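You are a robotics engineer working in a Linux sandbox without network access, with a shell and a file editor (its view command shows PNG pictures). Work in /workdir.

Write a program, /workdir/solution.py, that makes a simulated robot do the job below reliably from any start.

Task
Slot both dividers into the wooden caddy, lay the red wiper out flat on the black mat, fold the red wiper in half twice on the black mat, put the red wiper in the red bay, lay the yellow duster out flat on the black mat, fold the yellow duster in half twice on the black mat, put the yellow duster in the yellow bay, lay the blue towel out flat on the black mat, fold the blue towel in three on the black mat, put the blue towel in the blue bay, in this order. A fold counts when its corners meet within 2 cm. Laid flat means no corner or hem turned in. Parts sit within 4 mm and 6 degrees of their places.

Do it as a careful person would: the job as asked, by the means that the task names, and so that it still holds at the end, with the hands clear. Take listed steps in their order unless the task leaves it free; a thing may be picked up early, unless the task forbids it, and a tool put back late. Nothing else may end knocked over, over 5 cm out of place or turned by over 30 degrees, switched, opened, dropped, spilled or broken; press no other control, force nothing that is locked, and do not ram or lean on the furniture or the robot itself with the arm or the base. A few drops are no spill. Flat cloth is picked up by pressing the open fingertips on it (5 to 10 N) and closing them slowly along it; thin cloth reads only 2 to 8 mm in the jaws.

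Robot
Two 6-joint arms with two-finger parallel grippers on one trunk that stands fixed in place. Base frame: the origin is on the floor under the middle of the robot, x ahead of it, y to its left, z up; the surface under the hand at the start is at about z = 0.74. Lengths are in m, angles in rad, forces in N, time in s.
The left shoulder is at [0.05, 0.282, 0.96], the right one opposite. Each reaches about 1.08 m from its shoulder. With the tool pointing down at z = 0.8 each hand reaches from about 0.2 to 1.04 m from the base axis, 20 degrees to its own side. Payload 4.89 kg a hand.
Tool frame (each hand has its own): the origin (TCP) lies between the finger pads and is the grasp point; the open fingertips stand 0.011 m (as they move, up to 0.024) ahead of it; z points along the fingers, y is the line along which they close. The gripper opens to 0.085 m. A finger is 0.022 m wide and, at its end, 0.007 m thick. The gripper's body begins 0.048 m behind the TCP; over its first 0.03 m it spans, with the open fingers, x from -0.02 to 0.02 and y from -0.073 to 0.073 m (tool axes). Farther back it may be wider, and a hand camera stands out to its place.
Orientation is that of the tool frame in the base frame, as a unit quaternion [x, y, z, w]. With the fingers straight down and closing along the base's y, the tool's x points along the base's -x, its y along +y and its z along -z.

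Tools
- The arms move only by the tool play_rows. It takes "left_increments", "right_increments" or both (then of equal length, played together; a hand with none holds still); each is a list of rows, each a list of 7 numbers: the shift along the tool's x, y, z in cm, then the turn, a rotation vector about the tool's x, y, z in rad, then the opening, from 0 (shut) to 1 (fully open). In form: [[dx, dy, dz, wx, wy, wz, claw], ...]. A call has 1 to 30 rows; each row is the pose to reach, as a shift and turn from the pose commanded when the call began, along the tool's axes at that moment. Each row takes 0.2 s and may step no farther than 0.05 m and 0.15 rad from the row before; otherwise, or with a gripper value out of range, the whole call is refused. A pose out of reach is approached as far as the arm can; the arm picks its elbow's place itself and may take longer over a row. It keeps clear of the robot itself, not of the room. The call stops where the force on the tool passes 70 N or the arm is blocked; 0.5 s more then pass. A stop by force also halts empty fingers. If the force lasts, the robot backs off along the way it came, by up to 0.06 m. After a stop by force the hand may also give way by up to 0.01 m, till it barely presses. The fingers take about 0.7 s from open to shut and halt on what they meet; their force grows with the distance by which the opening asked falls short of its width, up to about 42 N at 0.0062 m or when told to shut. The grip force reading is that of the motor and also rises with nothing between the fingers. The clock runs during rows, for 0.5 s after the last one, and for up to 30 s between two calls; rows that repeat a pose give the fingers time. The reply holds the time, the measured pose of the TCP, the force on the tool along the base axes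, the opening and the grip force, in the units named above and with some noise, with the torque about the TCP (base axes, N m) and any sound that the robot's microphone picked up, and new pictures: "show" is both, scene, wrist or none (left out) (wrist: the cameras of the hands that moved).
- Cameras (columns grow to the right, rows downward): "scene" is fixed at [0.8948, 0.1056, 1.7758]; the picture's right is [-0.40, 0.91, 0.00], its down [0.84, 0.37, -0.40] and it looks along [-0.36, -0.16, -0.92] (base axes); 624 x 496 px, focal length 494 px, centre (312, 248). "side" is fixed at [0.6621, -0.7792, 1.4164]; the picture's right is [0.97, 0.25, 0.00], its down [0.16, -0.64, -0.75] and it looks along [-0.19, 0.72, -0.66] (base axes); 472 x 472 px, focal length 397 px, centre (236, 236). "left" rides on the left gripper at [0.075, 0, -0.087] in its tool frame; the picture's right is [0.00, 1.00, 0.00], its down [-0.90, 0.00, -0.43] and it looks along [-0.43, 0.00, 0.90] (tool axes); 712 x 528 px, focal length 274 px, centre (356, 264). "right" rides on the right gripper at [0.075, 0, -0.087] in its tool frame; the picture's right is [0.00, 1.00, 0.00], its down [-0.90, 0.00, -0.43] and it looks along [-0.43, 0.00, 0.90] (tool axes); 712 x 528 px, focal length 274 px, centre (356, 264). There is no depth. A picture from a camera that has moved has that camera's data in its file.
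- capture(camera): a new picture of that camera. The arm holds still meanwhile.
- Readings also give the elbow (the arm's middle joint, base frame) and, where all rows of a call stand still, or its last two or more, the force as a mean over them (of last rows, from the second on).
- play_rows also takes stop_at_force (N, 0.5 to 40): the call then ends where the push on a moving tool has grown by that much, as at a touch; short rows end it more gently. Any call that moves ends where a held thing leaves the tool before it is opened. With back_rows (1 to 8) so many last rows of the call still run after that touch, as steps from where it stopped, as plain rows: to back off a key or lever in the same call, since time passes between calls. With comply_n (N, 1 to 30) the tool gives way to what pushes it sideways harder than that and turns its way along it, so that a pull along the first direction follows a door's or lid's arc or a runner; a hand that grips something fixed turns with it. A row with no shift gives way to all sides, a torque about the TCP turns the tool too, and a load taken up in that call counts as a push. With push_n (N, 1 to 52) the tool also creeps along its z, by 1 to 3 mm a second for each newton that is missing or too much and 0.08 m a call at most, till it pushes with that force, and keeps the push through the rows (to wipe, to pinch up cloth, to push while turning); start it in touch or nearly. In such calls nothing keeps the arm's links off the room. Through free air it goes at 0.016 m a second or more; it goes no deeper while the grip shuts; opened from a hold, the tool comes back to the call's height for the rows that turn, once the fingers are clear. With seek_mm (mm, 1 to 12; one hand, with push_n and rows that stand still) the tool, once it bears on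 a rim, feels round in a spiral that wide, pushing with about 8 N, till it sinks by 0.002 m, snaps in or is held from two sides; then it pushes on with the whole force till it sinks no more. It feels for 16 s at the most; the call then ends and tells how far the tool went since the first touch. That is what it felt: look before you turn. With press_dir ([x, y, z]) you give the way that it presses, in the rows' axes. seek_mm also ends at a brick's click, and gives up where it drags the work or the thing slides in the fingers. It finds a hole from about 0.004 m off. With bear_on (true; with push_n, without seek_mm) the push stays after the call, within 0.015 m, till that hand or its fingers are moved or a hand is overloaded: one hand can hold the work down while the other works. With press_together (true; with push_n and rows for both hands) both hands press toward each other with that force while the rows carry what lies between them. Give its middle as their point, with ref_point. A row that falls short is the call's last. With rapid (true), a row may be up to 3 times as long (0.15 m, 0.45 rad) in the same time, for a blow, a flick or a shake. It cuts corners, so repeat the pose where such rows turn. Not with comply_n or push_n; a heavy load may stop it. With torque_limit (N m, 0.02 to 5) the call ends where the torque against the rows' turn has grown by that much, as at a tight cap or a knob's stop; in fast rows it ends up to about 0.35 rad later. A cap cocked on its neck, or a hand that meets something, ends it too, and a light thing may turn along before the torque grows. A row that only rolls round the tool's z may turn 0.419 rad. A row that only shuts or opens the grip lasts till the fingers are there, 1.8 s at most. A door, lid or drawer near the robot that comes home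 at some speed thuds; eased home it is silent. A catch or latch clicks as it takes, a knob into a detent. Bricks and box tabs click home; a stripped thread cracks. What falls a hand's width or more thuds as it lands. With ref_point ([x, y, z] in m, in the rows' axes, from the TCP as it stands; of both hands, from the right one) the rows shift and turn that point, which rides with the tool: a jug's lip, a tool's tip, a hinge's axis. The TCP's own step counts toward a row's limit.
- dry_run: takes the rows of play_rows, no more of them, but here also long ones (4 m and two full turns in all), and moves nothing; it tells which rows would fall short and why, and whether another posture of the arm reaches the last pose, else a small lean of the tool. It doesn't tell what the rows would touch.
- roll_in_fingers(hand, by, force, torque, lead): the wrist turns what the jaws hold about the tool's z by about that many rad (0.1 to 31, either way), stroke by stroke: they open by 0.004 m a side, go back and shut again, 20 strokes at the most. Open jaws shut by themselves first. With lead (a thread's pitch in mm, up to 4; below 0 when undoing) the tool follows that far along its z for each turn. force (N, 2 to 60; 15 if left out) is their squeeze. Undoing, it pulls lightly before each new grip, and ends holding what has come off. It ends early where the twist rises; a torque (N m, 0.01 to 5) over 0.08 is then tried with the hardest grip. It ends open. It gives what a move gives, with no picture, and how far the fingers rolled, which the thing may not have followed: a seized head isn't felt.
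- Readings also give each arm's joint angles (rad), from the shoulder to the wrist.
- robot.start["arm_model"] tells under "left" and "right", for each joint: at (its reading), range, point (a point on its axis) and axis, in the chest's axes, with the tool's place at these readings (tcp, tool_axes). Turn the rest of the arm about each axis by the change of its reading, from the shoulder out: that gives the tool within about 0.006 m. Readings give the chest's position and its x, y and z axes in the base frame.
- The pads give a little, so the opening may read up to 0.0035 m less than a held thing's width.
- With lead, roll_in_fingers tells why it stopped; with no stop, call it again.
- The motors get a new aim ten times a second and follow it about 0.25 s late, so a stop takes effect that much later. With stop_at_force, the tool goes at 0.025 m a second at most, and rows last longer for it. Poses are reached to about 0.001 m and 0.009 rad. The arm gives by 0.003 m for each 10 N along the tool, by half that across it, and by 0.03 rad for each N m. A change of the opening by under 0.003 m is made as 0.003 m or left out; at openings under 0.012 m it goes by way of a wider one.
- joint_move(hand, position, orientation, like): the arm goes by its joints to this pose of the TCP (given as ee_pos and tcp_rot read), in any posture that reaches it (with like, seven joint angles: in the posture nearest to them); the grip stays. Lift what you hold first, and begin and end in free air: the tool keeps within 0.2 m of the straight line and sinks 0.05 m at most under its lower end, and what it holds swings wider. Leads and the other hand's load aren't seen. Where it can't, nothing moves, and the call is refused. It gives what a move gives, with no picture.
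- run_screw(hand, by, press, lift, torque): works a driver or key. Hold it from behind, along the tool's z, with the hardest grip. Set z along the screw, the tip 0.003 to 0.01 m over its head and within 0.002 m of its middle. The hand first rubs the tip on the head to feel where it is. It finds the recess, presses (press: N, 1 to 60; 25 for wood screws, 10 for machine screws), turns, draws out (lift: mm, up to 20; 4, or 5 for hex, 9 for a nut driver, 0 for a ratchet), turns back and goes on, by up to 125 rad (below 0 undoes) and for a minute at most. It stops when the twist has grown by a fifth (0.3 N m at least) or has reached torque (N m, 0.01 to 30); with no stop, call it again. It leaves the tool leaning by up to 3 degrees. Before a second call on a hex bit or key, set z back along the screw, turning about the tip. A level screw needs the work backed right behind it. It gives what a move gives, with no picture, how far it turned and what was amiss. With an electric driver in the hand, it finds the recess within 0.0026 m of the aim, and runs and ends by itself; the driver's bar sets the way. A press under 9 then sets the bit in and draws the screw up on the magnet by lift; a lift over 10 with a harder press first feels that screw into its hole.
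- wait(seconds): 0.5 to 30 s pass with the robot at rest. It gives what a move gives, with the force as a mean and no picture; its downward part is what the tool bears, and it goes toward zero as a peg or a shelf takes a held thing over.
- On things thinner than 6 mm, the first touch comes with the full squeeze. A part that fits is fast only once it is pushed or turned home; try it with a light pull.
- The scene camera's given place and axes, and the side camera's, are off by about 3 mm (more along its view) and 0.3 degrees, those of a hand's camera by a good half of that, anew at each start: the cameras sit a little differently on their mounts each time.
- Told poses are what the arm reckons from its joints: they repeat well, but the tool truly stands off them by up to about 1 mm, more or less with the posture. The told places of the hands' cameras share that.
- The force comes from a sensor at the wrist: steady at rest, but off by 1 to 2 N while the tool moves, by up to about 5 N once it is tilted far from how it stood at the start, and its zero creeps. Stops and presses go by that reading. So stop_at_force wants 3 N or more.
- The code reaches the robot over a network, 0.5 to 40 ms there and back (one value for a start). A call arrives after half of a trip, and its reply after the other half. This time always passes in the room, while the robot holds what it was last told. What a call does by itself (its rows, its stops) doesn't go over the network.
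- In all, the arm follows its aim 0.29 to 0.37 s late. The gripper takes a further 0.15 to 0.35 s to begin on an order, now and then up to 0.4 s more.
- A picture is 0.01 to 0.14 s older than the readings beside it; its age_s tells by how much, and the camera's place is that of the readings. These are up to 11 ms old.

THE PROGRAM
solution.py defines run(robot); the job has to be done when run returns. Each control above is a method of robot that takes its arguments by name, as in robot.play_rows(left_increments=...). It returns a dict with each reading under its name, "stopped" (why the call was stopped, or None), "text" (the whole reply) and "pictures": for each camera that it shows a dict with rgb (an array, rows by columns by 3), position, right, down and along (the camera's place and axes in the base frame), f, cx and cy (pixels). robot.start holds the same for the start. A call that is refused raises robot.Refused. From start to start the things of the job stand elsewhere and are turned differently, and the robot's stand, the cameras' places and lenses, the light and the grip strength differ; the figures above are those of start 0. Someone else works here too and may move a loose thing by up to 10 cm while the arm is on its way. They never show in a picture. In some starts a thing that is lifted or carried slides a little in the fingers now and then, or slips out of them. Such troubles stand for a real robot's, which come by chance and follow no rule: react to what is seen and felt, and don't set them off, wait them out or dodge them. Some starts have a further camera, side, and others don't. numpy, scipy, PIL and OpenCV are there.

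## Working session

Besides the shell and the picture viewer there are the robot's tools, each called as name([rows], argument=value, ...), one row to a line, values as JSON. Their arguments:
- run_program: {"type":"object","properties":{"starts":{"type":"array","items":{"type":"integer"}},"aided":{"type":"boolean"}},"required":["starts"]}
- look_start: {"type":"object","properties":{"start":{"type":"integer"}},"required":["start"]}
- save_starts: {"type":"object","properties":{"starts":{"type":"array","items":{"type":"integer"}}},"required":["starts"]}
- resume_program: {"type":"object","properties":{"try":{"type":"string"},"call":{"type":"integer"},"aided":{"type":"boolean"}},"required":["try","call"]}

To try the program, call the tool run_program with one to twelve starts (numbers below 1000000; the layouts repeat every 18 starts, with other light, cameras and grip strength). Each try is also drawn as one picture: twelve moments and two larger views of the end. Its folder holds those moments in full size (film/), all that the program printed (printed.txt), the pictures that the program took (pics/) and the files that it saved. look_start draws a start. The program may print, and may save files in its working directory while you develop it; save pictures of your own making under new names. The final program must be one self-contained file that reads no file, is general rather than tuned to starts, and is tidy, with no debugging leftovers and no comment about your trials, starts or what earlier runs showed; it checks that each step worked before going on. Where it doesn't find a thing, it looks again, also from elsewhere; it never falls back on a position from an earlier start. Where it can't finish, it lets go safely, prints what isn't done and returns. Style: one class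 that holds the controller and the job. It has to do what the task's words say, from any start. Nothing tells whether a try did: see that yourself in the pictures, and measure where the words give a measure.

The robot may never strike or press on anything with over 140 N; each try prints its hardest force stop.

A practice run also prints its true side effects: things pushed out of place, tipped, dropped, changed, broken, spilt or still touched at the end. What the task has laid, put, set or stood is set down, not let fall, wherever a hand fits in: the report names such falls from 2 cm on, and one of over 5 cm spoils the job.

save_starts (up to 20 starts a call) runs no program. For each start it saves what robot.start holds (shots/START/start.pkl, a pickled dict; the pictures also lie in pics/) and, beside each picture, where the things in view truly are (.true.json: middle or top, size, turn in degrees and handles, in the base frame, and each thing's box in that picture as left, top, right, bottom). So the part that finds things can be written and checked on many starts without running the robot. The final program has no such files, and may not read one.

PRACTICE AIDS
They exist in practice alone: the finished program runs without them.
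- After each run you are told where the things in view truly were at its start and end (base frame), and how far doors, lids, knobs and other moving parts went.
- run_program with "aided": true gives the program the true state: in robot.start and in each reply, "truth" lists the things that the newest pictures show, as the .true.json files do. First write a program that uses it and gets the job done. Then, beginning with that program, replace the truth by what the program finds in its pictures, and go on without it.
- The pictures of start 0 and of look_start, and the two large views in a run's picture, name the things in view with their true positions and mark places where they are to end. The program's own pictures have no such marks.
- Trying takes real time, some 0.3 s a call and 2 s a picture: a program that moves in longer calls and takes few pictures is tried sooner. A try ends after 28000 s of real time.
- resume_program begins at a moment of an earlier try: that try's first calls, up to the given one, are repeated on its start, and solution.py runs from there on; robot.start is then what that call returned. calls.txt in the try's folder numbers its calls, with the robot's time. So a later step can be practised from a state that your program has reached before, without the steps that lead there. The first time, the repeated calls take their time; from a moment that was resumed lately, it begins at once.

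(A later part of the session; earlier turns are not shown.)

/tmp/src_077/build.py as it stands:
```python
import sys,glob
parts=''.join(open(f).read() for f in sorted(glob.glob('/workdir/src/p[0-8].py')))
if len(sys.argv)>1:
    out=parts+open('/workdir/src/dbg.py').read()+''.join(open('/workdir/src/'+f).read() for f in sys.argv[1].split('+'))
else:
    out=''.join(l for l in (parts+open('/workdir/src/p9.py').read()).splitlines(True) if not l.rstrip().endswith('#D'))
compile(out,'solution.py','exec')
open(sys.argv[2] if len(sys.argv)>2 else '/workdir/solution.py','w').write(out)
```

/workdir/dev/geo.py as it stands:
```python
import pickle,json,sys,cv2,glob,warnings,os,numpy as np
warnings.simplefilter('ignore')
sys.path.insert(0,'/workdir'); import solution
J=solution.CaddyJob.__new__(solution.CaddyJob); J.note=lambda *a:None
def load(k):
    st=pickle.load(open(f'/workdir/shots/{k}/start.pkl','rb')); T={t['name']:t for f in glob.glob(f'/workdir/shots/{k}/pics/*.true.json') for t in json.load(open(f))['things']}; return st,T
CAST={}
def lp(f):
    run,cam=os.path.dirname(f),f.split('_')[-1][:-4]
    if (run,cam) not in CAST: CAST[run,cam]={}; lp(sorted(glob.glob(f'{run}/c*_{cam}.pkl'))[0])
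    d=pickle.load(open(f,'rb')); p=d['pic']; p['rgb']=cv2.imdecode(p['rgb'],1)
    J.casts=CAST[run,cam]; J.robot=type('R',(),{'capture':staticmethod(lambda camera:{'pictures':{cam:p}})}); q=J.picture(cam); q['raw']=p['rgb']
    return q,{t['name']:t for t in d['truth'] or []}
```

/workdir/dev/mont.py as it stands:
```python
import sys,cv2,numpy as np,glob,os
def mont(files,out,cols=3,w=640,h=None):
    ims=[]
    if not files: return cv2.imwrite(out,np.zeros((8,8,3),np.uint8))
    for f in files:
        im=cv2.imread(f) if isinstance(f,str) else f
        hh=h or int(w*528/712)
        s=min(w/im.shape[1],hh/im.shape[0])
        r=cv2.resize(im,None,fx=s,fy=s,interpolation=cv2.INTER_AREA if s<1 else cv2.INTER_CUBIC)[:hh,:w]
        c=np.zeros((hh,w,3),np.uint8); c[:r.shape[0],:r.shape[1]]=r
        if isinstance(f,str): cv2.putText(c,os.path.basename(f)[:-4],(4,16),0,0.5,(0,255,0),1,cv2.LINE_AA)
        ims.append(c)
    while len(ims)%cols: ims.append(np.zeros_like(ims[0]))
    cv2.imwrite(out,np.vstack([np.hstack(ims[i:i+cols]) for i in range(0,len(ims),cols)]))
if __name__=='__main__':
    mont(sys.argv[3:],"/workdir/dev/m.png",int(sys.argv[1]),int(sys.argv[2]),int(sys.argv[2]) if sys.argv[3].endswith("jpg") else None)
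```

```bash
cd /workdir && cat src/p4.py src/dbg.py src/e102.py src/build.py dev/v.sh dev/sum.py dev/folds.py dev/all.py dev/raw.py dev/zoom.py
```

```text
    # ------------------------------------------------------------------ a cloth that hangs from one hand
    # Places on it are reckoned from the holding hand, in axes that turn with that hand.

    @staticmethod
    def peg(holder, z=1.29):
        """Where a hand holds up a cloth for the other one."""
        return np.array([0.6, SIDE[holder] * 0.03, z])

    def level(self, hand):
        """Fingers nearly level and pointing at the hanging cloth, the camera under them."""
        return self.down(-SIDE[hand] * 1.05, -1.35)

    def side_view(self, colour, holder):
        """The hanging cloth as the other hand sees it, on the upright plane (across, up) through the holding hand."""
        pic, (top, rot) = self.picture(OTHER[holder]), self.measured(holder)
        across = self.at(self.left_of(self.unit((top - pic["position"])[:2])), 0)
        ticks = np.linspace(-0.21, 0.21, 421)
        view = self.sample(pic, top + ticks[:, None, None] * across + (ticks[None, :, None] - 0.21) * UP)
        mask = self.colour_mask(view, colour, 0.2)
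        found = [outline for outline in self.outlines(mask, np.array([0, -0.21]), 0.21, least=0.001)
                 if np.abs(outline[outline[:, 1] > -0.16, 0]).min(initial=1) < 0.04]
        self.hung(view, pic, colour, top, across, found)  #D
        if not found:
            raise RuntimeError("the cloth slipped out of the hand")
        inside = cv2.fillPoly(np.zeros((421, 421), np.uint8), [np.int32((found[0] + [0.21, 0.42])[:, ::-1] * 1000 + 0.5)], 1)
        back = self.spin(-self.yaw(rot))
        return dict(outline=found[0], outside=ndimage.distance_transform_edt(inside == 0) / 1000,
                    eye=back.apply(pic["position"] - top), across=back.apply(across),
                    name=self.imname,  #D
                    )

    def scan(self, colour, holder):
        """Turn the hanging cloth in front of the other hand's camera and return the views."""
        hand, top, views = OTHER[holder], self.peg(holder), []
        rot = self.level(hand)
        yaw = -SIDE[holder] * np.pi / 2
        self.move({holder: [(top, self.down(yaw))] * 2,
                   hand: [(self.at(top - rot.apply(UP * 0.195), 0.985), rot, JAW)]}, beat=SWING, **BRISK)
        top[2] = min(top[2], 0.945 - self.side_view(colour, holder)["outline"][:, 1].min())
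        for index in range(1, 7):
            self.move({holder: [(top, self.down(yaw + SIDE[holder] * index * np.pi / 6))] * 2})
            views.append(self.side_view(colour, holder))
        self.views = views  #D
        return views

    @staticmethod
    def misfit(views, points):
        """How far points lie outside of the cloth's outlines, at the worst."""
        worst = 0
        for view in views:
            rays = points - view["eye"]
            seen = view["eye"] - rays * (view["eye"][:2] @ view["eye"][:2] / (rays[:, :2] @ view["eye"][:2]))[:, None]
            cells = [1000 * (seen @ view["across"] + 0.21), 1000 * (seen[:, 2] + 0.42)]
            worst = np.maximum(worst, ndimage.map_coordinates(view["outside"], cells, order=1, mode="nearest"))
        return worst

    def locate(self, views, view, point):
        """The place in space of a point on the outline of one view."""
        seen = point[0] * view["across"] + point[1] * UP
        places = seen + np.linspace(-0.1, 0.1, 101)[:, None] * self.unit(seen - view["eye"])
        misfit = self.misfit(views, places)
        return places[misfit < misfit.min() + 0.001].mean(0)

    def lowest_tip(self, views):
        """The lowest point of the hanging cloth, with the level direction in which its tip is broadest."""
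        tips = [view["outline"][view["outline"][:, 1].argmin()] for view in views]
        widths = [np.ptp(view["outline"][np.linalg.norm(view["outline"] - tip, axis=1) < 0.03, 0])
                  for view, tip in zip(views, tips)]
        point = np.median([self.locate(views, view, tip) for view, tip in zip(views, tips)], axis=0)
        broadest = self.heading(sum(width * self.toward(2 * self.heading(view["across"])) for view, width in zip(views, widths))) / 2
        return dict(point=point, headings=(broadest, broadest + np.pi), up=0.013, deep=0.02)

    def best_shoulder(self, views, missed):
        """The point on the hanging cloth's lower hem that stands out nearest to a side corner, or None."""
        found = []
        for view in views:
            for corner in self.corners(view["outline"]):
                outward = -self.unit(sum(corner["sides"]))
                point = self.locate(views, view, corner["point"])
                if abs(outward[0]) > 0.3 and outward[1] < 0.3 and 0.175 < np.linalg.norm(point) < 0.3:
                    out = view["across"] * np.sign(outward[0])
                    across = point + UP * 0.01 - out * 0.015 + np.linspace(-0.04, 0.04, 81)[:, None] * np.cross(UP, out)
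                    bulk = np.sum(self.misfit(views, across) < 0.002) / 1000
                    cost = (max(np.linalg.norm(point), 0.215) + 0.5 * bulk + 0.0006 * max(corner["angle"], 80)
                            + 4 * self.misfit(views, point[None])[0]
                            + sum(0.05 for place in missed if np.linalg.norm(place - point) < 0.025))
                    found.append(dict(point=point, headings=(self.heading(out),), up=0.01, deep=0.024, cost=cost,
                                      seen=(view["name"], corner["point"]),  #D
                                      ))
        return min(found, default=None, key=lambda one: one["cost"] - 0.01 * min(3, sum(
            np.linalg.norm(one["point"] - other["point"]) < 0.012 for other in found)))

    def nip(self, holder, target):
        """Take a point of the hanging cloth with the other hand and bring the hands side by side. True if both hold."""
        hand = OTHER[holder]
        rot = self.level(hand)
        ahead = self.at(self.toward(self.yaw(rot)), 0)
        top = self.peg(holder, min(self.peg(holder)[2], 0.96 - target["point"][2]))
        yaw = min((self.unwound(holder, top, self.yaw(rot) + np.pi - heading) for heading in target["headings"]),
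                  key=lambda yaw: abs(yaw - self.easy_yaw(holder, top)))
        yaw = self.within_twist(holder, top, yaw)
        place = top + self.spin(yaw).apply(target["point"]) + UP * target["up"] + ahead * (target["deep"] - FINGERTIP)
        self.move({holder: [(top, self.down(yaw))], hand: [(place - ahead * 0.13, rot, 0.046)]}, beat=SWING, **BRISK)
        self.move({hand: [place - ahead * 0.05]})
        self.aimed(hand, top + self.spin(yaw).apply(target["point"]), target)  #D
        self.move({hand: [place, place, (None, None, 0.0)]}, step=0.025)
        self.tag += f' n{self.opening(hand) * 1000:.1f}'  #D
        if not self.holds(hand):
            self.go(hand, place - ahead * 0.1, gap=0.04)
            return False
        line = top - place
        span = max(np.linalg.norm(line) - 0.03, 0.17)
        routes = {holder: [], hand: []}
        for f in (1 / 3, 2 / 3, 1):
            middle = (1 - f) * (place + line / 2) + f * np.array([0.6, 0, 1.1])
            half = self.unit((1 - f) * self.unit(line) + f * np.array([0, SIDE[holder], 0])) * span / 2
            turn = f * (SIDE[holder] * np.pi / 2 - self.yaw(rot))
            routes[holder].append((middle + half, self.down(self.within_twist(holder, middle + half, yaw + turn))))
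            routes[hand].append((middle - half, self.down(self.yaw(rot) + turn, -1.35 * (1 - f ** 2))))
        self.move(routes)
        self.tauten(0.1)
        return all(self.holds(hand) for hand in HANDS)


import os, pickle, time, traceback
NAMES={'red':'red wiper','yellow':'yellow duster','blue':'blue towel'}
class TimeUp(BaseException): pass
class Rec:
    cap=1e9
    def __init__(s, r):
        s.r=r; s.start=r.start; s.Refused=r.Refused; s.f=open('log.txt','w'); s.n=0; s.T={}; s.take(r.start); s.clock=r.start.get('clock',0)
    def take(s,rep):
        for x in rep.get('truth') or []: s.T[x['name']]=x
    def log(s,*a):
        print(*a,file=s.f,flush=True)
    def __getattr__(s,name):
        def call(**kw):
            if s.clock>s.cap: raise TimeUp
            try: rep=getattr(s.r,name)(**kw)
            except Exception as e:
                s.log('REFUSED',name,e); raise
            s.n+=1; s.take(rep); s.clock=rep.get('clock',s.clock)
            o={k:v for k,v in kw.items() if 'incre' not in k}
            line=f"#{s.n} {s.clock:.1f} {name if name!='play_rows' else ''}{o if o else ''}"
            for h in ('left','right'):
                if (h+'_increments' in kw or name=='wait' or kw.get('hand')==h) and h+'_ee_pos' in rep:
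                    line+=f" | {h[0].upper()} {rep[h+'_ee_pos']} F{rep[h+'_wrist_force']} o{rep[h+'_opening']*1000:.1f}".replace(', ',',')+(' T'+str(rep[h+'_torque']) if 'push_n' in kw else '')
            if rep.get('stopped'): line+=' STOP '+str(rep['stopped'])[:110]
            extra=[l for l in rep.get('text','').split('\n') if not l.startswith(('clock','left_','right_','chest','left joints','right joints','stopped in','stops so far'))]
            if extra and name!='capture': line+=' TXT '+' / '.join(extra)[:300]
            s.log(line)
            for c,p in (rep.get('pictures') or {}).items():
                q=dict(p); q['rgb']=cv2.imencode('.png',p['rgb'])[1]
                pickle.dump({'pic':q,'truth':rep.get('truth')},open(f'c{s.n:03d}_{c}.pkl','wb'))
            return rep
        return call
class Dbg(CaddyJob):
    tag=''
    def note(s,*a):
        s.robot.log('  *',*[np.round(x,4).tolist() if isinstance(x,(np.ndarray,float)) else x for x in a])
    V=(.056,.02,.008)
    def px(s,p): return tuple(int(round(x)) for x in ((np.array(p[:2])-s.view[1])*1000)[::-1])
    def draw(s,c,colour):
        im=np.ascontiguousarray(s.view[0][...,::-1]*255).clip(0,255).astype(np.uint8); t=s.robot.T.get(NAMES[colour]); s.lasttag=tag=s.tag; s.tag=''; s.colour=colour
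        if c is not None:
            for p in c[::3]: cv2.circle(im,s.px(p),0,(255,255,255))
            for k in s.corners(c):
                if k['doubt']<4: cv2.putText(im,f"{k['doubt']:.1f}",s.px(k['point']-s.unit(sum(k['sides']))*0.02-[0,0.015]),0,0.6,(0,255,0),2,cv2.LINE_AA)
            tag+=f' A{s.area(c)*1e4:.0f}'
        if t:
            for i,p in enumerate(t['own_corners']):
                cv2.circle(im,s.px(p),3,(255,255,0),-1); cv2.putText(im,str(i),s.px(p),0,0.6,(255,255,0),2,cv2.LINE_AA)
            tag+=f" {t['lies_open']*100:.0f}%"
            s.note('truth',colour,t['lies_open'],t['top_z'],t['own_corners'])
        s.note('SEE',colour,tag)
        cv2.putText(im,f"{s.robot.n}{tag}",(5,40),0,0.65,(0,255,255),2,cv2.LINE_AA)
        s.im=im; s.imname=f'v{s.robot.n:03d}.jpg'; cv2.imwrite(s.imname,im)
    def mark(s,text,grips):
        for g in grips:
            for w in(1,-1):
                f=g['point']+w*0.024*g['out']; n=s.left_of(g['out'])*0.011; cv2.line(s.im,s.px(f-n),s.px(f+n),(255,0,255),4)
        cv2.putText(s.im,text,(115,540),0,1.2,(255,0,255),3); cv2.imwrite(s.imname,s.im); s.note('ACT',text)
    def hung(s,view,pic,colour,top,across,found):
        s.colour=colour
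        im=np.ascontiguousarray(view.transpose(1,0,2)[::-1,::-1,::-1]*255).clip(0,255).astype(np.uint8); P=lambda q:(int(round(210-q[0]*1000)),int(round(-q[1]*1000)))
        for c in found[:1]:
            for q in c[::4]: cv2.circle(im,P(q),0,(0,0,0))
        t=s.robot.T.get(NAMES[colour]); u=s.unit((top-pic['position'])[:2])
        for i,p in enumerate(t['own_corners'] if t else []):
            d=np.array(p)-pic['position']; q=pic['position']+d*((top-pic['position'])[:2]@u)/(d[:2]@u)-top
            c=(255,255,0) if (np.array(p)-top)[:2]@u<0 else (255,0,255); cv2.circle(im,P((q@across,q[2])),2,c,-1); cv2.putText(im,str(i),P((q@across,q[2])),0,0.5,c,1,cv2.LINE_AA)
        if t: s.note('HANG',top,s.yaw(s.rot['left']),s.yaw(s.rot['right']),t['own_corners'])
        if s.tag: s.note('SEE',colour,s.tag)
        im=im[90:400,105:315].copy(); cv2.putText(im,f'{s.robot.n}{s.tag}',(2,14),0,0.5,(0,255,0),1,cv2.LINE_AA); s.tag=''
        s.imname=f'h{s.robot.n:03d}.jpg'; cv2.imwrite(s.imname,im)
    def aimed(s,hand,p,target):
        if 'seen' in target:
            f,q=target['seen']; im=cv2.imread(f); cv2.circle(im,(int(105-q[0]*1000),int(-90-q[1]*1000)),10,(0,200,0),2); cv2.imwrite(f,im)
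        s.note('ACT',('Sh' if 'seen' in target else 'Lo')+f"{np.linalg.norm(target['point'])*1000:.0f}")
        return
        pic=s.picture(hand); T=np.array(s.robot.T[NAMES[s.colour]]['own_corners']); i=np.linalg.norm(T-p,axis=1).argmin()
        s.note('RES',i,np.round(s.spin(-s.yaw(s.rot[hand])).apply(T[i]-p)*1000).astype(int))
        im=pic['rgb'][...,::-1].copy(); cv2.circle(im,tuple(s.project(pic,p).astype(int).tolist()),6,(0,255,0),2)
        for q in T: cv2.circle(im,tuple(np.clip(s.project(pic,q),-99,999).astype(int).tolist()),3,(255,255,0),-1)
        cv2.imwrite(f'h{s.robot.n:03d}.jpg',im[::-1,::-1][60:460,206:506])
    way=np.array([1.,0])
    def offs(s):
        if not s.robot.T: return ''
        t=s.robot.T[NAMES[s.colour]]; T=np.array(t['own_corners']); D=np.linalg.norm(T[:,None]-T[None],axis=2)*1000; air=t['top_z']>0.84
        Q=np.c_[-T[:,2] if air else T[:,:2]@-s.way,T[:,:2]@s.left_of(-s.way)]*1000; f=lambda v:'%d,%d'%tuple(np.round(v))
        if s.colour=='blue' or D.max()<150: txt=' '.join(f(q-Q.mean(0)) for q in Q)+('' if s.colour=='blue' or air else f' ={D.max():.0f}')
        else: txt=' '.join(f'{i}{j}:'+f(Q[i]-Q[j]) for i,j in (((0,1),(3,2)) if D[0,1]<D[0,3] else ((0,3),(1,2))))
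        return txt+('' if air else f" h{(t['top_z']-0.744)*1000:.0f}")
    def spy(s,tag,way=None):
        if way is not None: s.way=way
        if not s.robot.T: return
        for cam in ('left','right','scene'):
            s.robot.T.pop(NAMES[s.colour],0); s.picture(cam)
            if NAMES[s.colour] in s.robot.T: return s.note('FOLD',tag,s.offs())
    def hem(s,ends):
        t=s.robot.T.get(NAMES[s.colour]); e=''
        if t: T=np.array(t['own_corners']); T=T[np.argsort(T[:,2])[:2]]; e=f'/{s.distance(*T)*1000:.0f} e{s.distance(T.mean(0),np.mean(ends,0))*1000:.0f}'
        s.note('FOLD',f'hem a{(np.mean(ends,0)-s.mat[:2])[0]*1000:.0f} s{s.distance(*ends)*1000:.0f}{e}')
    def close(s,pic,c,txt):
        im=np.ascontiguousarray(s.top_view(pic,c,0.165,0.0005)[...,::-1]*255).clip(0,255).astype(np.uint8)
        for p in s.robot.T[NAMES[s.colour]]['own_corners'] if s.robot.T else []:
            cv2.circle(im,tuple(int(x) for x in ((p[:2]-c[:2]+0.165)*2000)[::-1]),3,(255,255,0),-1)
        cv2.putText(im,txt,(5,650),0,1,(0,255,255),2,cv2.LINE_AA); cv2.imwrite(f'f{s.robot.n:03d}.jpg',im)
    def judge(s,sides,flaws):
        s.note('FOLD','Q'+'/'.join('%d'%x for x in sides*1000)+f" a{flaws['astray']*1000:.0f}"+s.lasttag,s.offs()); os.remove(s.imname)
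        s.close(s.view[2],s.at(flaws['quad'].mean(0),s.mat[2]+0.003),s.offs())
    def inbay(s,pic,c):
        s.note('FOLD','BAY'+s.tag,s.offs()); s.tag=''; s.close(pic,c,s.offs())
    def held(s,tag):
        txt=tag+' F%.0f'%s.force('right')[2]
        if s.robot.T:
            s.picture('right'); pos=s.measured('right')[0]; t=min((s.robot.T[n+' divider'] for n in SLOTS if n+' divider' in s.robot.T),key=lambda t:s.distance(t['centre'],pos))
            txt+=' '+','.join('%.0f'%x for x in (t['centre']-pos)*1000)+f" t{t['tilt']} z{(t['foot_top_z'][0]-0.7)*1000:.0f}"
        s.note('RES',txt)
STARTS=[[0.5426, 0.2492, 1.0047], [0.5435, 0.1382, 1.0821], [0.6012, 0.3192, 1.0434], [0.5409, 0.1473, 1.0404], [0.5166, 0.2174, 1.0913], [0.6286, 0.2641, 1.0818], [0.6659, 0.305, 1.0062], [0.5519, 0.0977, 1.0902], [0.6188, 0.2939, 1.0737], [0.5923, 0.3202, 1.0646], [0.6824, 0.3433, 1.0726], [0.5719, 0.2745, 1.0612], [0.5277, 0.1916, 1.0394], [0.5976, 0.3557, 0.9914], [0.5326, 0.1744, 1.0662], [0.5139, 0.2244, 1.0403], [0.658, 0.2508, 1.086], [0.598, 0.4542, 1.0277]]
def startno(robot): return int(np.argmin(np.linalg.norm(np.array(STARTS)-robot.start['left_ee_pos'],axis=1)))
def resumed(robot,E):
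    r=Rec(robot); s=E(r); s.picture('left'); s.picture('scene'); s.mat=np.array(r.T['black mat']['top']); s.caddy=np.r_[r.T['wooden caddy']['centre'][:2],0]
    s.colour=min((c for c in NAMES if NAMES[c] in r.T),key=lambda c:s.distance(r.T[NAMES[c]]['centre'],s.mat)); return r,s
class E(Dbg):
    def lay_flat(s,colour):
        s.colour=colour; o=Dbg.lay_flat(s,colour); s.robot.cap=min(max(s.robot.cap,s.robot.clock+130),CAP+120); return o
SET=lambda s,k:0
def run(robot):
    k=startno(robot); r=Rec(robot); s=E(r); r.cap=CAP; SET(s,k)
    try:
        s.find_mat(); s.find_caddy()
        for name in SLOTS if DIV(k) else (): s.slot_divider(name); s.note('RES',name,int(r.clock))
        for colour in ORDER(k): s.put_away(colour); s.note('RES','stowed',int(r.clock))
    except TimeUp: pass
    except Exception: r.log(traceback.format_exc())
import sys,glob
parts=''.join(open(f).read() for f in sorted(glob.glob('/workdir/src/p[0-9].py')))
if len(sys.argv)>1:
    out=parts+open('/workdir/src/dbg.py').read()+''.join(open('/workdir/src/'+f).read() for f in sys.argv[1].split('+'))
else:
    out=''.join(l for l in parts.splitlines(True) if not l.rstrip().endswith('#D'))
compile(out,'solution.py','exec')
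open(sys.argv[2] if len(sys.argv)>2 else '/workdir/solution.py','w').write(out)
cd /workdir; python3 src/build.py $1; shift; for a in "$@"; do echo "$a" >> solution.py; done
import sys,glob
for r in sorted(glob.glob('/workdir/runs/'+sys.argv[1]+'*'),key=lambda r:int(r.split('start')[1])):
    out=[]
    for l in open(r+'/log.txt'):
        l=l.rstrip()
        if l.startswith('  * SEE'): out.append(' '.join(w for w in l.split()[3:] if w[0]!='A' or '%' not in l))
        elif l.startswith('  * ACT'): out.append('|'+l[8:])
        elif l.startswith(('  * TROUBLE','  * RES')): out.append('['+l[4:130].replace('RES ','')+']')
        elif not l.startswith(('#',' ','Traceback')): out.append(l[:150])
    print(r.split('start')[1]+':',' '.join(out))
import sys,glob
for r in sorted(glob.glob('/workdir/runs/'+sys.argv[1]+'*'),key=lambda r:int(r.split('start')[1])):
    print(r.split('start')[1]+':',' | '.join(l[9:].strip() for l in open(r+'/log.txt') if l.startswith('  * FOLD')))
import sys,glob,re
sys.path.insert(0,'/workdir/dev')
from mont import mont
# all.py run cols width kinds [lo hi]
lo,hi=(int(sys.argv[5]),int(sys.argv[6])) if len(sys.argv)>6 else (0,99999)
N=lambda f:int(re.search(r'(\d+)[a-z]?\.jpg',f).group(1))
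fs=[f for r in sorted(glob.glob('/workdir/runs/'+sys.argv[1]),key=lambda r:int(r.split('start')[1])) for f in sorted(glob.glob(r+'/['+sys.argv[4]+'][0-9]*.jpg'),key=N) if lo<=N(f)<=hi]
mont(fs,'/workdir/dev/m.png',int(sys.argv[2]),int(sys.argv[3]),int(sys.argv[3]))
import sys; sys.path.insert(0,'/workdir/dev')
from geo import *; from mont import mont
ims=[]
for a in sys.argv[3:]:
    r,n=a.split(':'); f=glob.glob(f'/workdir/runs/{r}{"" if "_" in r else "*"}/c{int(n):03d}_*.pkl')[0]; im=lp(f)[0]['raw'][...,::-1].copy(); cv2.putText(im,a+f[-10:-4],(5,25),0,0.8,(0,255,0),2); ims.append(im)
mont(ims,'/workdir/dev/m.png',int(sys.argv[1]),int(sys.argv[2]))
import sys; sys.path.insert(0,'/workdir/dev')
from geo import *; from mont import mont
ims=[]; w=int(sys.argv[2]); x0,y0,h=map(int,sys.argv[3].split(','))
for a in sys.argv[4:]:
    r,n=a.split(':'); f=glob.glob(f'/workdir/runs/{r}{"" if "_" in r else "*"}/c{int(n):03d}_*.pkl')[0]; im=lp(f)[0]['raw'][y0-h:y0+h,x0-h:x0+h,::-1]
    im=cv2.resize(im,(w,w),interpolation=cv2.INTER_CUBIC); ims.append(np.uint8(255*(im/255)**0.7))
mont(ims,'/workdir/dev/m.png',int(sys.argv[1]),w,w)
```

```bash
cd /workdir && ls; ls -d tries/102* 2>/dev/null || ls -d */102*; python3 dev/folds.py 102 | cut -c1-400
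```

```text
dev
pics
runs
shots
solution.py
src
start0
runs/102_start18
runs/102_start19
runs/102_start20
runs/102_start21
runs/102_start22
runs/102_start23
runs/102_start25
runs/102_start28
runs/102_start29
runs/102_start30
runs/102_start32
runs/102_start33
18: air 01:2,1 32:0,0 | down 01:1,0 32:-2,0 h28 | Q256/124/255/126 a2 o2.0/2.4 d233 F2 01:1,0 32:-2,0 h8 | air 4,-1 -2,-1 -6,2 2,-1 | down 4,2 1,0 -9,2 4,-4 =15 h30 | Q127/129/126/133 a1 o2.4 o2.8 4,2 0,0 -8,3 4,-4 =14 h12 | air 6,-5 -7,3 -4,4 5,-3 | down 6,-2 -3,3 -9,3 5,-5 =16 h19 | BAY o2.0/1.5 6,-2 -3,3 -9,3 5,-5 =16 h17
19: air 01:0,-2 32:-16,-6 | down 01:-6,-6 32:-23,-7 h29 | Q254/134/260/125 a6 o2.0/2.0 d235 F2 01:-5,-6 32:-23,-7 h13 | air 4,-4 -3,10 -5,8 5,-14 | down 4,-3 -7,9 -4,11 8,-17 =30 h36 | Q139/124/140/136 a9 o2.9 o2.3 4,-4 -7,10 -4,12 7,-18 =31 h27
20: air 03:2,-2 12:6,-3 | down 03:2,0 12:7,-4 h29 | Q258/125/259/131 a3 o2.0/2.0 d233 F2 03:2,0 12:7,-5 h10 | air -10,9 -5,1 21,-12 -5,1 | down -8,8 -8,0 22,-14 -6,6 =37 h35 | Q127/125/135/159 a16 o2.5 o2.7 -7,8 -9,0 22,-14 -6,6 =37 h18
21: 
22: 31 34 | down -139,-35 -131,43 135,34 135,-42 h30
23: 
25: 37 34 | down -140,-36 -136,42 138,38 137,-42 h24 | Q83/212/80/207 a4 o3.8/3.2 -140,-37 -136,42 138,37 137,-43 h23
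28: air 03:1,-2 12:-2,-5 | down 03:4,0 12:3,-3 h19 | Q258/118/256/120 a4 o3.6/3.1 d233 F2 03:4,0 12:2,-3 h15 | air -10,2 0,-4 6,2 4,0 | down -7,8 -6,-4 7,-2 5,-2 =19 h40 | Q112/132/128/137 a8 o6.5 o4.1 -6,8 -6,-4 7,-2 5,-2 =17 h22
29: air 03:21,-9 12:34,-8 | down 03:22,-7 12:33,-6 h20 | Q254/135/255/140 a3 o2.1/2.1 d232 F1 03:22,-7 12:34,-6 h6
30: 36 44 | down -40,-136 39,-134 38,134 -37,135 h30 | Q283/96/279/82 a3 o2.3/8.8 -40,-136 39,-134 38,134 -37,136 h25
32: air 03:5,-2 12:-5,1 | down 03:-1,1 12:-7,0 h18 | Q260/120/258/120 a3 o3.2/3.5 d235 F2 03:-1,1 12:-8,0 h15 | air 20,-15 -2,3 -10,14 -6,-3 | down 21,-15 -4,4 -10,15 -8,-3 =43 h33 | Q115/131/138/156 a19 o4.3 o8.1 22,-15 -4,4 -10,15 -8,-3 =43 h27
33: 
```

```bash
cd /workdir && python3 dev/all.py '102*' 5 380 f && for k in 18 19 20 28 32; do echo == $k; grep -n "push_n': 6" runs/102_start$k/log.txt | tail -5 | cut -c1-260; done
```

```text
== 18
17:#14 22.1 {'push_n': 6} | L [0.8372,0.1216,0.7668] F[-0.2,-1.4,6.2] o3.2 T[0.05, 0.11, -0.03]
115:#82 133.3 {'push_n': 6} | L [0.406,0.247,0.7694] F[-0.3,-0.3,1.0] o15.5 T[0.06, -0.01, 0.01] | R [0.3961,0.0219,0.7693] F[0.0,-1.5,10.7] o18.1 T[-0.02, 0.12, 0.01]
136:#98 163.6 {'push_n': 6} | L [0.5127,0.1249,0.7694] F[0.3,0.0,4.7] o16.0 T[0.07, -0.02, 0.0]
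142:#104 174.6 {'push_n': 6} | R [0.4166,0.1233,0.7695] F[0.6,0.6,6.0] o26.0 T[-0.07, 0.0, 0.01]
190:#140 238.4 {'push_n': 6} | L [0.6983,0.2179,0.7669] F[1.5,0.3,9.5] o4.3 T[0.0, 0.12, 0.0]
== 19
15:#12 18.6 {'push_n': 6} | L [0.9485,-0.0308,0.7671] F[1.1,0.4,8.0] o2.3 T[0.11, 0.02, 0.04]
160:#113 173.7 {'push_n': 6} | L [0.4422,0.1486,0.7694] F[1.2,0.9,5.3] o17.1 T[0.04, 0.12, 0.0] | R [0.4639,-0.0772,0.7702] F[0.5,0.2,5.4] o16.5 T[0.02, 0.04, 0.01]
181:#129 202.5 {'push_n': 6} | L [0.5579,0.0279,0.7698] F[1.6,0.3,6.4] o17.1 T[0.06, 0.16, 0.0]
187:#135 214.3 {'push_n': 6} | R [0.4558,0.0248,0.7701] F[-0.1,-0.1,6.2] o21.2 T[0.04, -0.09, 0.02]
213:#152 244.6 {'push_n': 6} | L [0.5397,-0.011,0.7706] F[1.0,-0.5,9.7] o3.2 T[0.03, 0.02, 0.03]
== 20
134:#98 154.4 {'push_n': 6} | L [0.4913,-0.0019,0.7689] F[0.7,1.0,8.0] o2.0 T[0.02, 0.01, 0.0]
190:#137 225.5 {'push_n': 6} | L [0.507,0.2222,0.7688] F[-0.5,0.6,5.6] o16.8 T[-0.05, 0.03, -0.01] | R [0.505,-0.0041,0.7696] F[-0.2,0.1,5.4] o16.8 T[-0.07, 0.05, -0.01]
211:#153 253.0 {'push_n': 6} | L [0.6104,0.0737,0.7694] F[1.2,0.3,4.6] o17.3 T[-0.01, 0.03, 0.0]
217:#159 262.8 {'push_n': 6} | R [0.5097,0.0737,0.7694] F[0.6,0.8,7.2] o28.5 T[-0.09, -0.06, 0.0]
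242:#175 291.4 {'push_n': 6} | L [0.5849,0.027,0.7717] F[-1.7,1.8,11.2] o9.2 T[-0.07, 0.15, -0.01]
== 28
89:#65 104.3 {'push_n': 6} | L [0.3516,0.1669,0.7692] F[-10.3,4.5,43.8] o2.9 T[0.1, 0.11, 0.02] | R [0.5053,0.1415,0.7688] F[1.0,-0.1,6.9] o2.4 T[-0.15, -0.04, -0.04]
119:#87 148.4 {'push_n': 6} | L [0.4687,0.2082,0.7696] F[0.8,1.2,7.6] o15.6 T[0.05, 0.06, 0.01] | R [0.4554,-0.0194,0.7691] F[-0.1,0.7,7.0] o18.0 T[-0.12, -0.04, -0.02]
140:#103 176.8 {'push_n': 6} | L [0.551,0.0781,0.7706] F[0.2,-0.3,7.0] o16.1 T[0.05, 0.02, 0.01]
146:#109 188.4 {'push_n': 6} | R [0.4598,0.0781,0.7698] F[0.7,-0.3,5.9] o21.6 T[-0.13, -0.11, -0.04]
172:#126 216.9 {'push_n': 6} | L [0.4664,0.0776,0.7734] F[0.1,2.9,10.4] o6.0 T[-0.03, 0.04, -0.02]
== 32
270:#191 302.7 {'push_n': 6} | L [0.3729,0.1365,0.7699] F[0.1,-0.4,6.1] o17.1 T[0.07, -0.07, -0.01] | R [0.3668,-0.0848,0.7695] F[0.0,0.4,5.9] o18.0 T[0.09, 0.08, -0.02]
291:#207 329.0 {'push_n': 6} | L [0.4534,0.0222,0.7709] F[-0.1,0.8,5.6] o18.0 T[-0.09, -0.15, -0.03]
297:#213 339.3 {'push_n': 6} | R [0.3614,0.0227,0.7704] F[1.3,-0.2,7.5] o20.9 T[0.03, -0.01, -0.01]
322:#229 369.0 {'push_n': 6} | L [0.4355,-0.031,0.7726] F[-0.5,-0.2,8.3] o8.4 T[-0.07, -0.05, -0.03]
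366:#260 423.0 {'push_n': 6} | L [0.4118,0.0656,0.7741] F[-1.5,1.1,5.9] o3.5 T[-0.03, -0.14, -0.01]
```

View /workdir/dev/m.png

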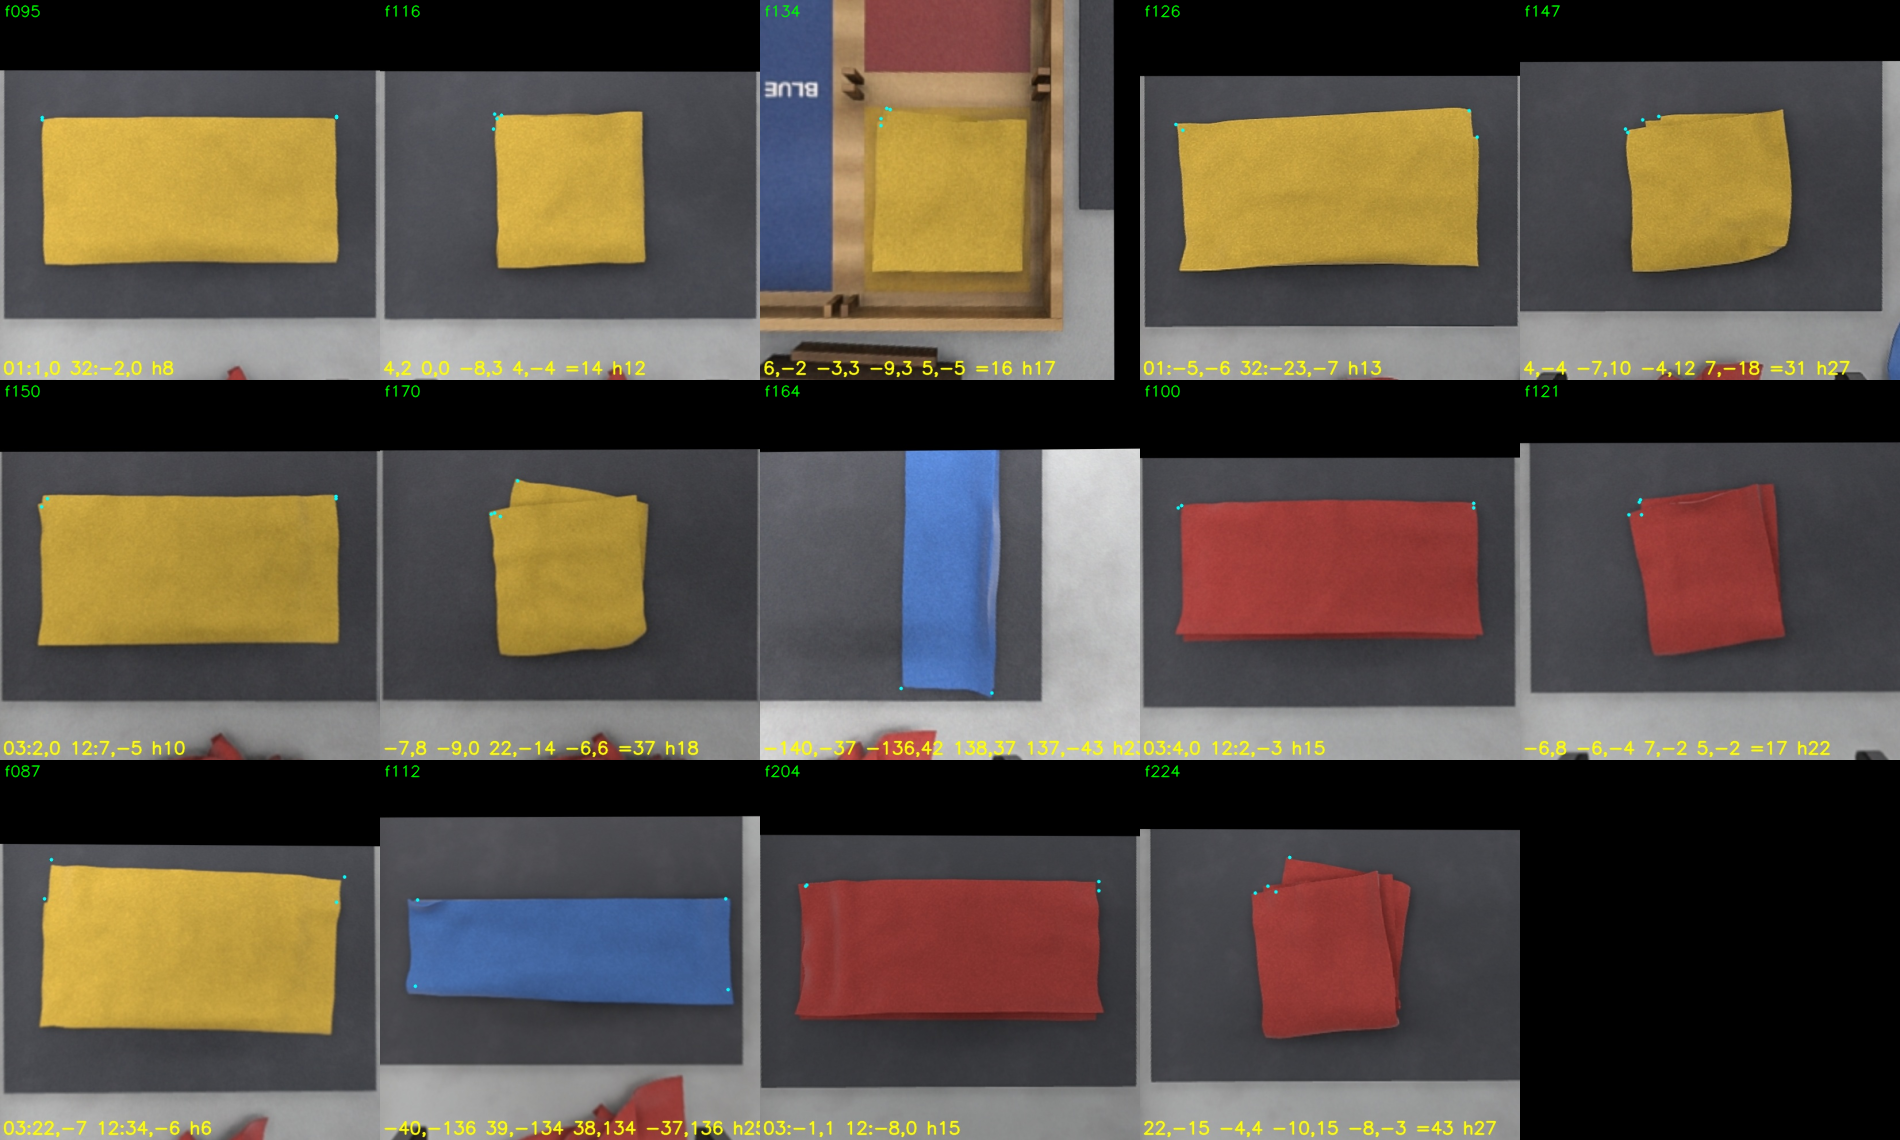

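```bash
cd /workdir; sed -n 138,150p runs/102_start18/log.txt | cut -c1-220; cat src/x98.py; for r in runs/09[5-9]* runs/100*; do echo $r $(ls $r | grep pkl | tr '\n' ' '); done; for n in 088 089 090 091 092 093 094 095 096 097 098 099 100; do echo -n "$n "; python3 dev/folds.py $n | cut -c1-330; done
```

```text
#100 167.1  | L [0.5245,0.1252,0.7743] F[1.3,-0.8,-0.3] o2.4
#101 167.9  | L [0.5243,0.1253,0.7953] F[1.5,-1.5,-0.4] o2.4
#102 170.8 {'rapid': True} | R [0.415,0.1225,0.8582] F[0.5,0.1,-0.2] o85.3
#103 172.2  | R [0.4153,0.1229,0.7682] F[-0.1,0.2,0.5] o56.0
#104 174.6 {'push_n': 6} | R [0.4166,0.1233,0.7695] F[0.6,0.6,6.0] o26.0 T[-0.07, 0.0, 0.01]
#105 175.8  | R [0.4132,0.1225,0.7721] F[0.3,0.5,-0.3] o28.8 STOP stopped in row 3 (right hand): the held thing left the tool; the commanded pose is now the measured one
#106 177.4  | R [0.4144,0.1237,0.7756] F[0.1,0.3,-0.2] o28.8
#107 179.1  | R [0.4143,0.1235,0.7769] F[0.4,-0.5,0.0] o2.8
#108 179.9  | R [0.414,0.1232,0.7956] F[0.5,0.4,-0.5] o2.8
#109 183.1  | L [0.2832,0.1841,0.9091] F[1.4,-0.2,-0.3] o2.4 | R [0.2831,0.0748,0.9082] F[0.7,0.0,-0.7] o2.8
#110 183.1 capture{'camera': 'left'}
  * FOLD air 4,-1 -2,-1 -6,2 2,-1
#111 187.4  | L [0.514,0.1846,0.7753] F[1.9,-0.2,-0.3] o2.4 | R [0.5157,0.0752,0.7739] F[-1.6,1.2,2.2] o2.8
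G2=.084; N2=.025; H2=.011; PN=9; RL=.55; RR=.6; HZ=.005; GAP=.03; IN=.012
class E(Dbg):
    def profile(s,p):
        s.move({'left':[s.aside('left')]},**BRISK)
        rot=s.down(np.pi/2,-1.0)
        s.move({'right':[(s.at(p,.9),rot,JAW)]+[s.at(p,.81)]*3}); s.picture('right'); s.rise(height=.2)
    def gather(s,grips,gap,narrowed,layers):
        if gap>.08: gap,narrowed=G2,N2
        s.approach(grips,gap,layers); h=list(grips)[0]; s.note('T0',s.state[h+'_torque'],s.measured(h)[1].apply([0,1,0]))
        s.play({h:[(s.pos[h],s.rot[h],gap)]*5 for h in grips},True,push_n=PN); s.note('T1',s.measured(h)[1].apply([0,1,0]))
        s.play({h:[(s.pos[h],s.rot[h],g) for g in (gap,narrowed,narrowed)] for h in grips},True,push_n=PN); s.note('T2',s.measured(h)[1].apply([0,1,0]))
        if h=='right': s.picture(h)
    def close_on(s,grips,h): Dbg.close_on(s,grips,H2 if h==.009 else h)
    def stagepic(s,grips): s.spy('st')
    def trail_down(s,grips,roll):
        s.spy('air')
        path=((-0.13,0.125),(-0.08,0.092),(-0.03,0.06),(0.015,0.028),(0.065,0.01),(0.09,0.005))
        grips=s.trail(grips,s.mat[:2]+[0,.06],AHEAD,[(*p,RL) for p in path])
        s.spy('down'); s.note('GRIPS',s.middle(grips))
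        s.move({h:[(None,None,0.018)]*4+[s.pos[h]-s.rot[h].apply(UP*0.04)] for h in grips},step=0.02); s.leave()
    def stow_packet(s,colour,quad):
        s.profile(quad[0]+[-.01,.0])
        share=1-(0.128-IN)/s.distance(quad[:2].mean(0),quad[2:].mean(0))
        grips={h:dict(g,roll=RR) for h,g in s.ridge_grips(quad,share,0.016).items()}
        s.note('GRIPS',s.middle(grips))
        s.stage(grips)
        s.move({h:[s.hold_at(h,dict(g,point=g['point']+g['out']*a),z,GAP) for a,z in ((.04,.06),(.012,.02),(.002,.001),(.002,.001))] for h,g in grips.items()})
        s.picture('right')
        s.move({h:[s.hold_at(h,g,z,gap) for z,gap in ((.002,.018),(.002,.018),(HZ,0.),(HZ,0.))] for h,g in grips.items()},may_slip=True)
        s.picture('right'); s.spy('st'); s.lifts(grips)
        s.let_go(s.draw_into_bay(grips,colour,0.112,((0.02,0.11,0.5),(0.07,0.06,0.5),(0.11,0.02,0.45),(0.135,0.008,0.4))))
    def folded(s,colour,size):
        s.outline=o=s.look_at_cloth(colour,(0.11,0,0.19)); f=s.survey(colour,o)
        s.judge(np.linalg.norm(f['quad']-np.roll(f['quad'],-1,0),axis=1),f); return f['quad']
def run(robot):
    r,s=resumed(robot,E); c=s.colour; side=.255
    try:
        s.fold_again(s.facing(s.folded(c,(side,side/2)),np.pi/2))
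        q=s.folded(c,0); s.stow_packet(c,q); s.inbay()
    except Exception: r.log(traceback.format_exc())
runs/095_start9 c001_left.pkl c002_scene.pkl c004_left.pkl c019_left.pkl c021_left.pkl c025_left.pkl c029_left.pkl c030_right.pkl c033_left.pkl c034_right.pkl c038_left.pkl c040_left.pkl c045_right.pkl
runs/096_start9 c001_left.pkl c002_scene.pkl c004_left.pkl c019_left.pkl c021_left.pkl c025_left.pkl c029_left.pkl c030_right.pkl c034_left.pkl c036_left.pkl c038_left.pkl c040_right.pkl c041_left.pkl c046_right.pkl
runs/097_start9 c001_left.pkl c002_scene.pkl c004_left.pkl c018_left.pkl c020_left.pkl c024_left.pkl c027_left.pkl c028_right.pkl c030_left.pkl c031_right.pkl c035_left.pkl c037_left.pkl c042_right.pkl
runs/098_start9 c001_left.pkl c002_scene.pkl c004_left.pkl c019_left.pkl c021_left.pkl c025_left.pkl c028_right.pkl c032_right.pkl c034_right.pkl c035_left.pkl c039_left.pkl c041_left.pkl c046_right.pkl
runs/099_start9 c001_left.pkl c002_scene.pkl c004_left.pkl c009_left.pkl c012_left.pkl c018_right.pkl c019_left.pkl c023_left.pkl c026_left.pkl c028_left.pkl c032_left.pkl c035_right.pkl c039_right.pkl c041_right.pkl c042_left.pkl c046_left.pkl c048_left.pkl c053_right.pkl
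runs/100_start9 c001_left.pkl c002_scene.pkl c004_left.pkl c009_left.pkl c012_left.pkl c018_right.pkl c019_left.pkl c022_left.pkl c025_left.pkl c027_left.pkl c031_left.pkl c034_right.pkl c038_right.pkl c040_right.pkl c041_left.pkl c045_left.pkl c047_left.pkl c052_right.pkl
088 1: Q256/129/252/126 a3 01:2,3 32:0,-1 h9 | air 1,-2 3,-2 2,0 -6,4 | down -3,0 2,-5 3,1 -3,3 =10 h29 | Q127/130/130/132 a4 o3.2 o3.2 -4,0 2,-5 4,1 -2,3 =10 h18
089 1: Q256/129/252/126 a3 01:2,3 32:0,-1 h9 | air 1,-2 2,-3 2,1 -4,4 | down -3,1 3,-5 3,2 -2,3 =10 h27 | Q128/130/130/131 a3 o3.2 o3.2 -4,1 2,-5 2,2 -2,3 =10 h17 | air 12,-1 8,-2 -1,-1 -19,3 | down 3,0 5,-4 3,0 -10,4 =17 h30 | BAY o4.9/2.9 2,0 6,-4 2,0 -10,4 =18 h26
090 9: Q257/129/256/128 a3 01:5,-1 32:2,-2 h10 | air -6,6 10,-2 2,10 -6,-14 | down -8,1 14,-13 4,8 -12,4 =31 h31 | Q131/137/123/127 a5 o0.0 o5.6 -7,1 14,-13 5,8 -11,5 =31 h29 | air -4,16 10,-20 18,-26 -24,30 | down -7,16 6,-20 21,-22 -19,24 =64 h44 | BAY o3.2/2.8 -7,16 6,-20 21,-21 -19,24 =63 h42
091 9: Q257/129/256/128 a3 01:5,-1 32:2,-2 h10 | air -10,6 8,-8 6,0 -4,2 | down -13,6 8,-11 6,1 -1,3 =27 h33 | Q127/132/132/134 a4 o4.0 o4.0 -13,6 8,-11 6,1 -1,3 =27 h23 | air -13,6 17,-16 14,-3 -17,13 | down -4,4 10,-12 10,-2 -16,9 =34 h29 | BAY o3.6/2.8 -4,5 10,-12 10,-1 -15,9 =33 h27
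092 9: Q257/129/256/128 a3 01:5,-1 32:2,-2 h10 | air -21,14 -11,6 20,-10 12,-10 | down -28,16 -12,8 22,-10 18,-14 =55 h32 | Q126/127/144/151 a17 o4.0 o4.0 -21,22 -10,11 18,-15 14,-17 =54 h19
093 9: Q257/129/256/128 a3 01:5,-1 32:2,-2 h10 | air -5,12 13,-10 10,-2 -18,0 | down -4,0 17,-17 8,8 -22,8 =46 h54 | Q125/134/133/131 a16 o3.6 o5.2 -6,1 15,-18 8,7 -17,11 =43 h31
094 9: Q257/129/256/128 a3 01:5,-1 32:2,-2 h10 | air -4,2 4,-4 2,1 -2,1 | down -7,2 6,-6 3,2 -2,4 =15 h33 | Q128/131/129/132 a3 o3.6 o4.0 -8,1 6,-7 2,2 0,3 =15 h25
095 9: Q257/129/256/128 a3 01:5,-1 32:2,-2 h10 | air -4,2 7,-7 1,1 -4,3 | down -4,0 8,-9 0,3 -4,6 =20 h33 | Q126/130/133/136 a6 o3.2 o4.0 -5,0 8,-9 1,3 -4,5 =19 h19 | st -5,1 8,-9 1,3 -3,5 =18 h24 | st -2,1 10,-8 4,2 -12,6 =27 h31 | air 16,-10 10,-9 -3,5 -23,15 | down 12,-7 8,-9 -2,5 -18,12 =35 h33 | BAY o6.8/4.4 13,-4 10,-6 -5,1 -1
096 9: Q257/129/256/128 a3 01:5,-1 32:2,-2 h10 | air -5,3 8,-7 2,0 -4,3 | down -6,1 10,-9 0,3 -4,5 =21 h33 | Q126/130/131/138 a7 o4.4 o4.0 -6,2 10,-9 1,3 -4,5 =20 h20 | st -6,3 7,-10 1,2 -3,4 =18 h27 | air 0,10 6,-14 2,-6 -8,9 | r -5,12 4,-14 5,-4 -4,6 =28 h35 | r -6,12 4,-14 5,-4 -4,6 =29 h34 | down -6,12 4,-14 5,-4 -4,6 =29 h31 | 
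097 9: Q257/129/256/128 a3 01:5,-1 32:2,-2 h10 | air -2,1 4,-4 2,1 -4,3 | down -12,0 4,-4 4,2 4,3 =17 h39 | Q127/131/128/130 a1 o4.4 o4.0 -12,0 4,-4 4,2 4,2 =17 h14 | st -12,0 4,-4 4,2 4,2 =17 h14 | st -8,-1 8,-6 0,3 -1,3 =17 h20 | air 3,-9 16,-6 -6,6 -12,9 | down 2,-3 14,-6 -7,5 -8,5 =25 h23 | BAY o10.8/9.6 2,-3 14,-6 -7,5 -8,4 =25
098 9: Q257/129/256/128 a3 01:5,-1 32:2,-2 h10 | air 7,0 14,-5 -10,4 -12,0 | down 9,-3 17,-6 -10,4 -15,6 =34 h38 | Q124/125/136/141 a10 o3.2 o4.8 8,-4 16,-7 -10,4 -13,7 =32 h23 | st 9,-3 17,-7 -11,4 -15,6 =35 h24 | air 8,-5 15,-10 -8,6 -16,10 | down 11,-2 16,-9 -11,5 -15,6 =35 h25 | BAY o2.8/4.8 10,-2 15,-8 -11,4 -15,6 =34 h20
099 9: Q257/129/256/128 a3 01:5,-1 32:2,-2 h10 | st 01:5,0 32:2,-2 h23 | st 01:4,-1 32:1,-1 h29 | st 01:4,-2 32:0,0 h50 | st 01:4,-2 32:1,1 h50 | air 7,-2 15,-6 -9,4 -13,3 | down 7,-3 17,-9 -10,5 -14,7 =35 h38 | Q127/124/137/142 a10 o2.8 o4.4 6,-3 16,-10 -10,5 -13,7 =34 h23 | st 7,-2 17,-8 -10,4 -14,6 =34 h24 | air 10,4 18,-2 -8,-2 
100 9: Q257/129/256/128 a3 01:5,-1 32:2,-2 h10 | st 01:5,0 32:2,-1 h22 | st 01:5,-1 32:2,-1 h30 | st 01:4,-1 32:2,1 h50 | st 01:4,-1 32:1,1 h50 | air 2,-4 11,-11 -1,6 -11,9 | down -2,-4 10,-13 -2,7 -8,9 =28 h34 | Q125/132/141/135 a8 o4.0 o10.4 -1,-4 10,-13 -1,7 -8,9 =28 h15 | st 1,-5 12,-14 -3,9 -9,10 =32 h17 | air 8,-16 16,-16 -6,1
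```

```bash
cd /workdir && python3 dev/raw.py 3 640 099:9 099:12 099:18 099:19 100:18 099:23 && echo ok
```

```text
ok
```

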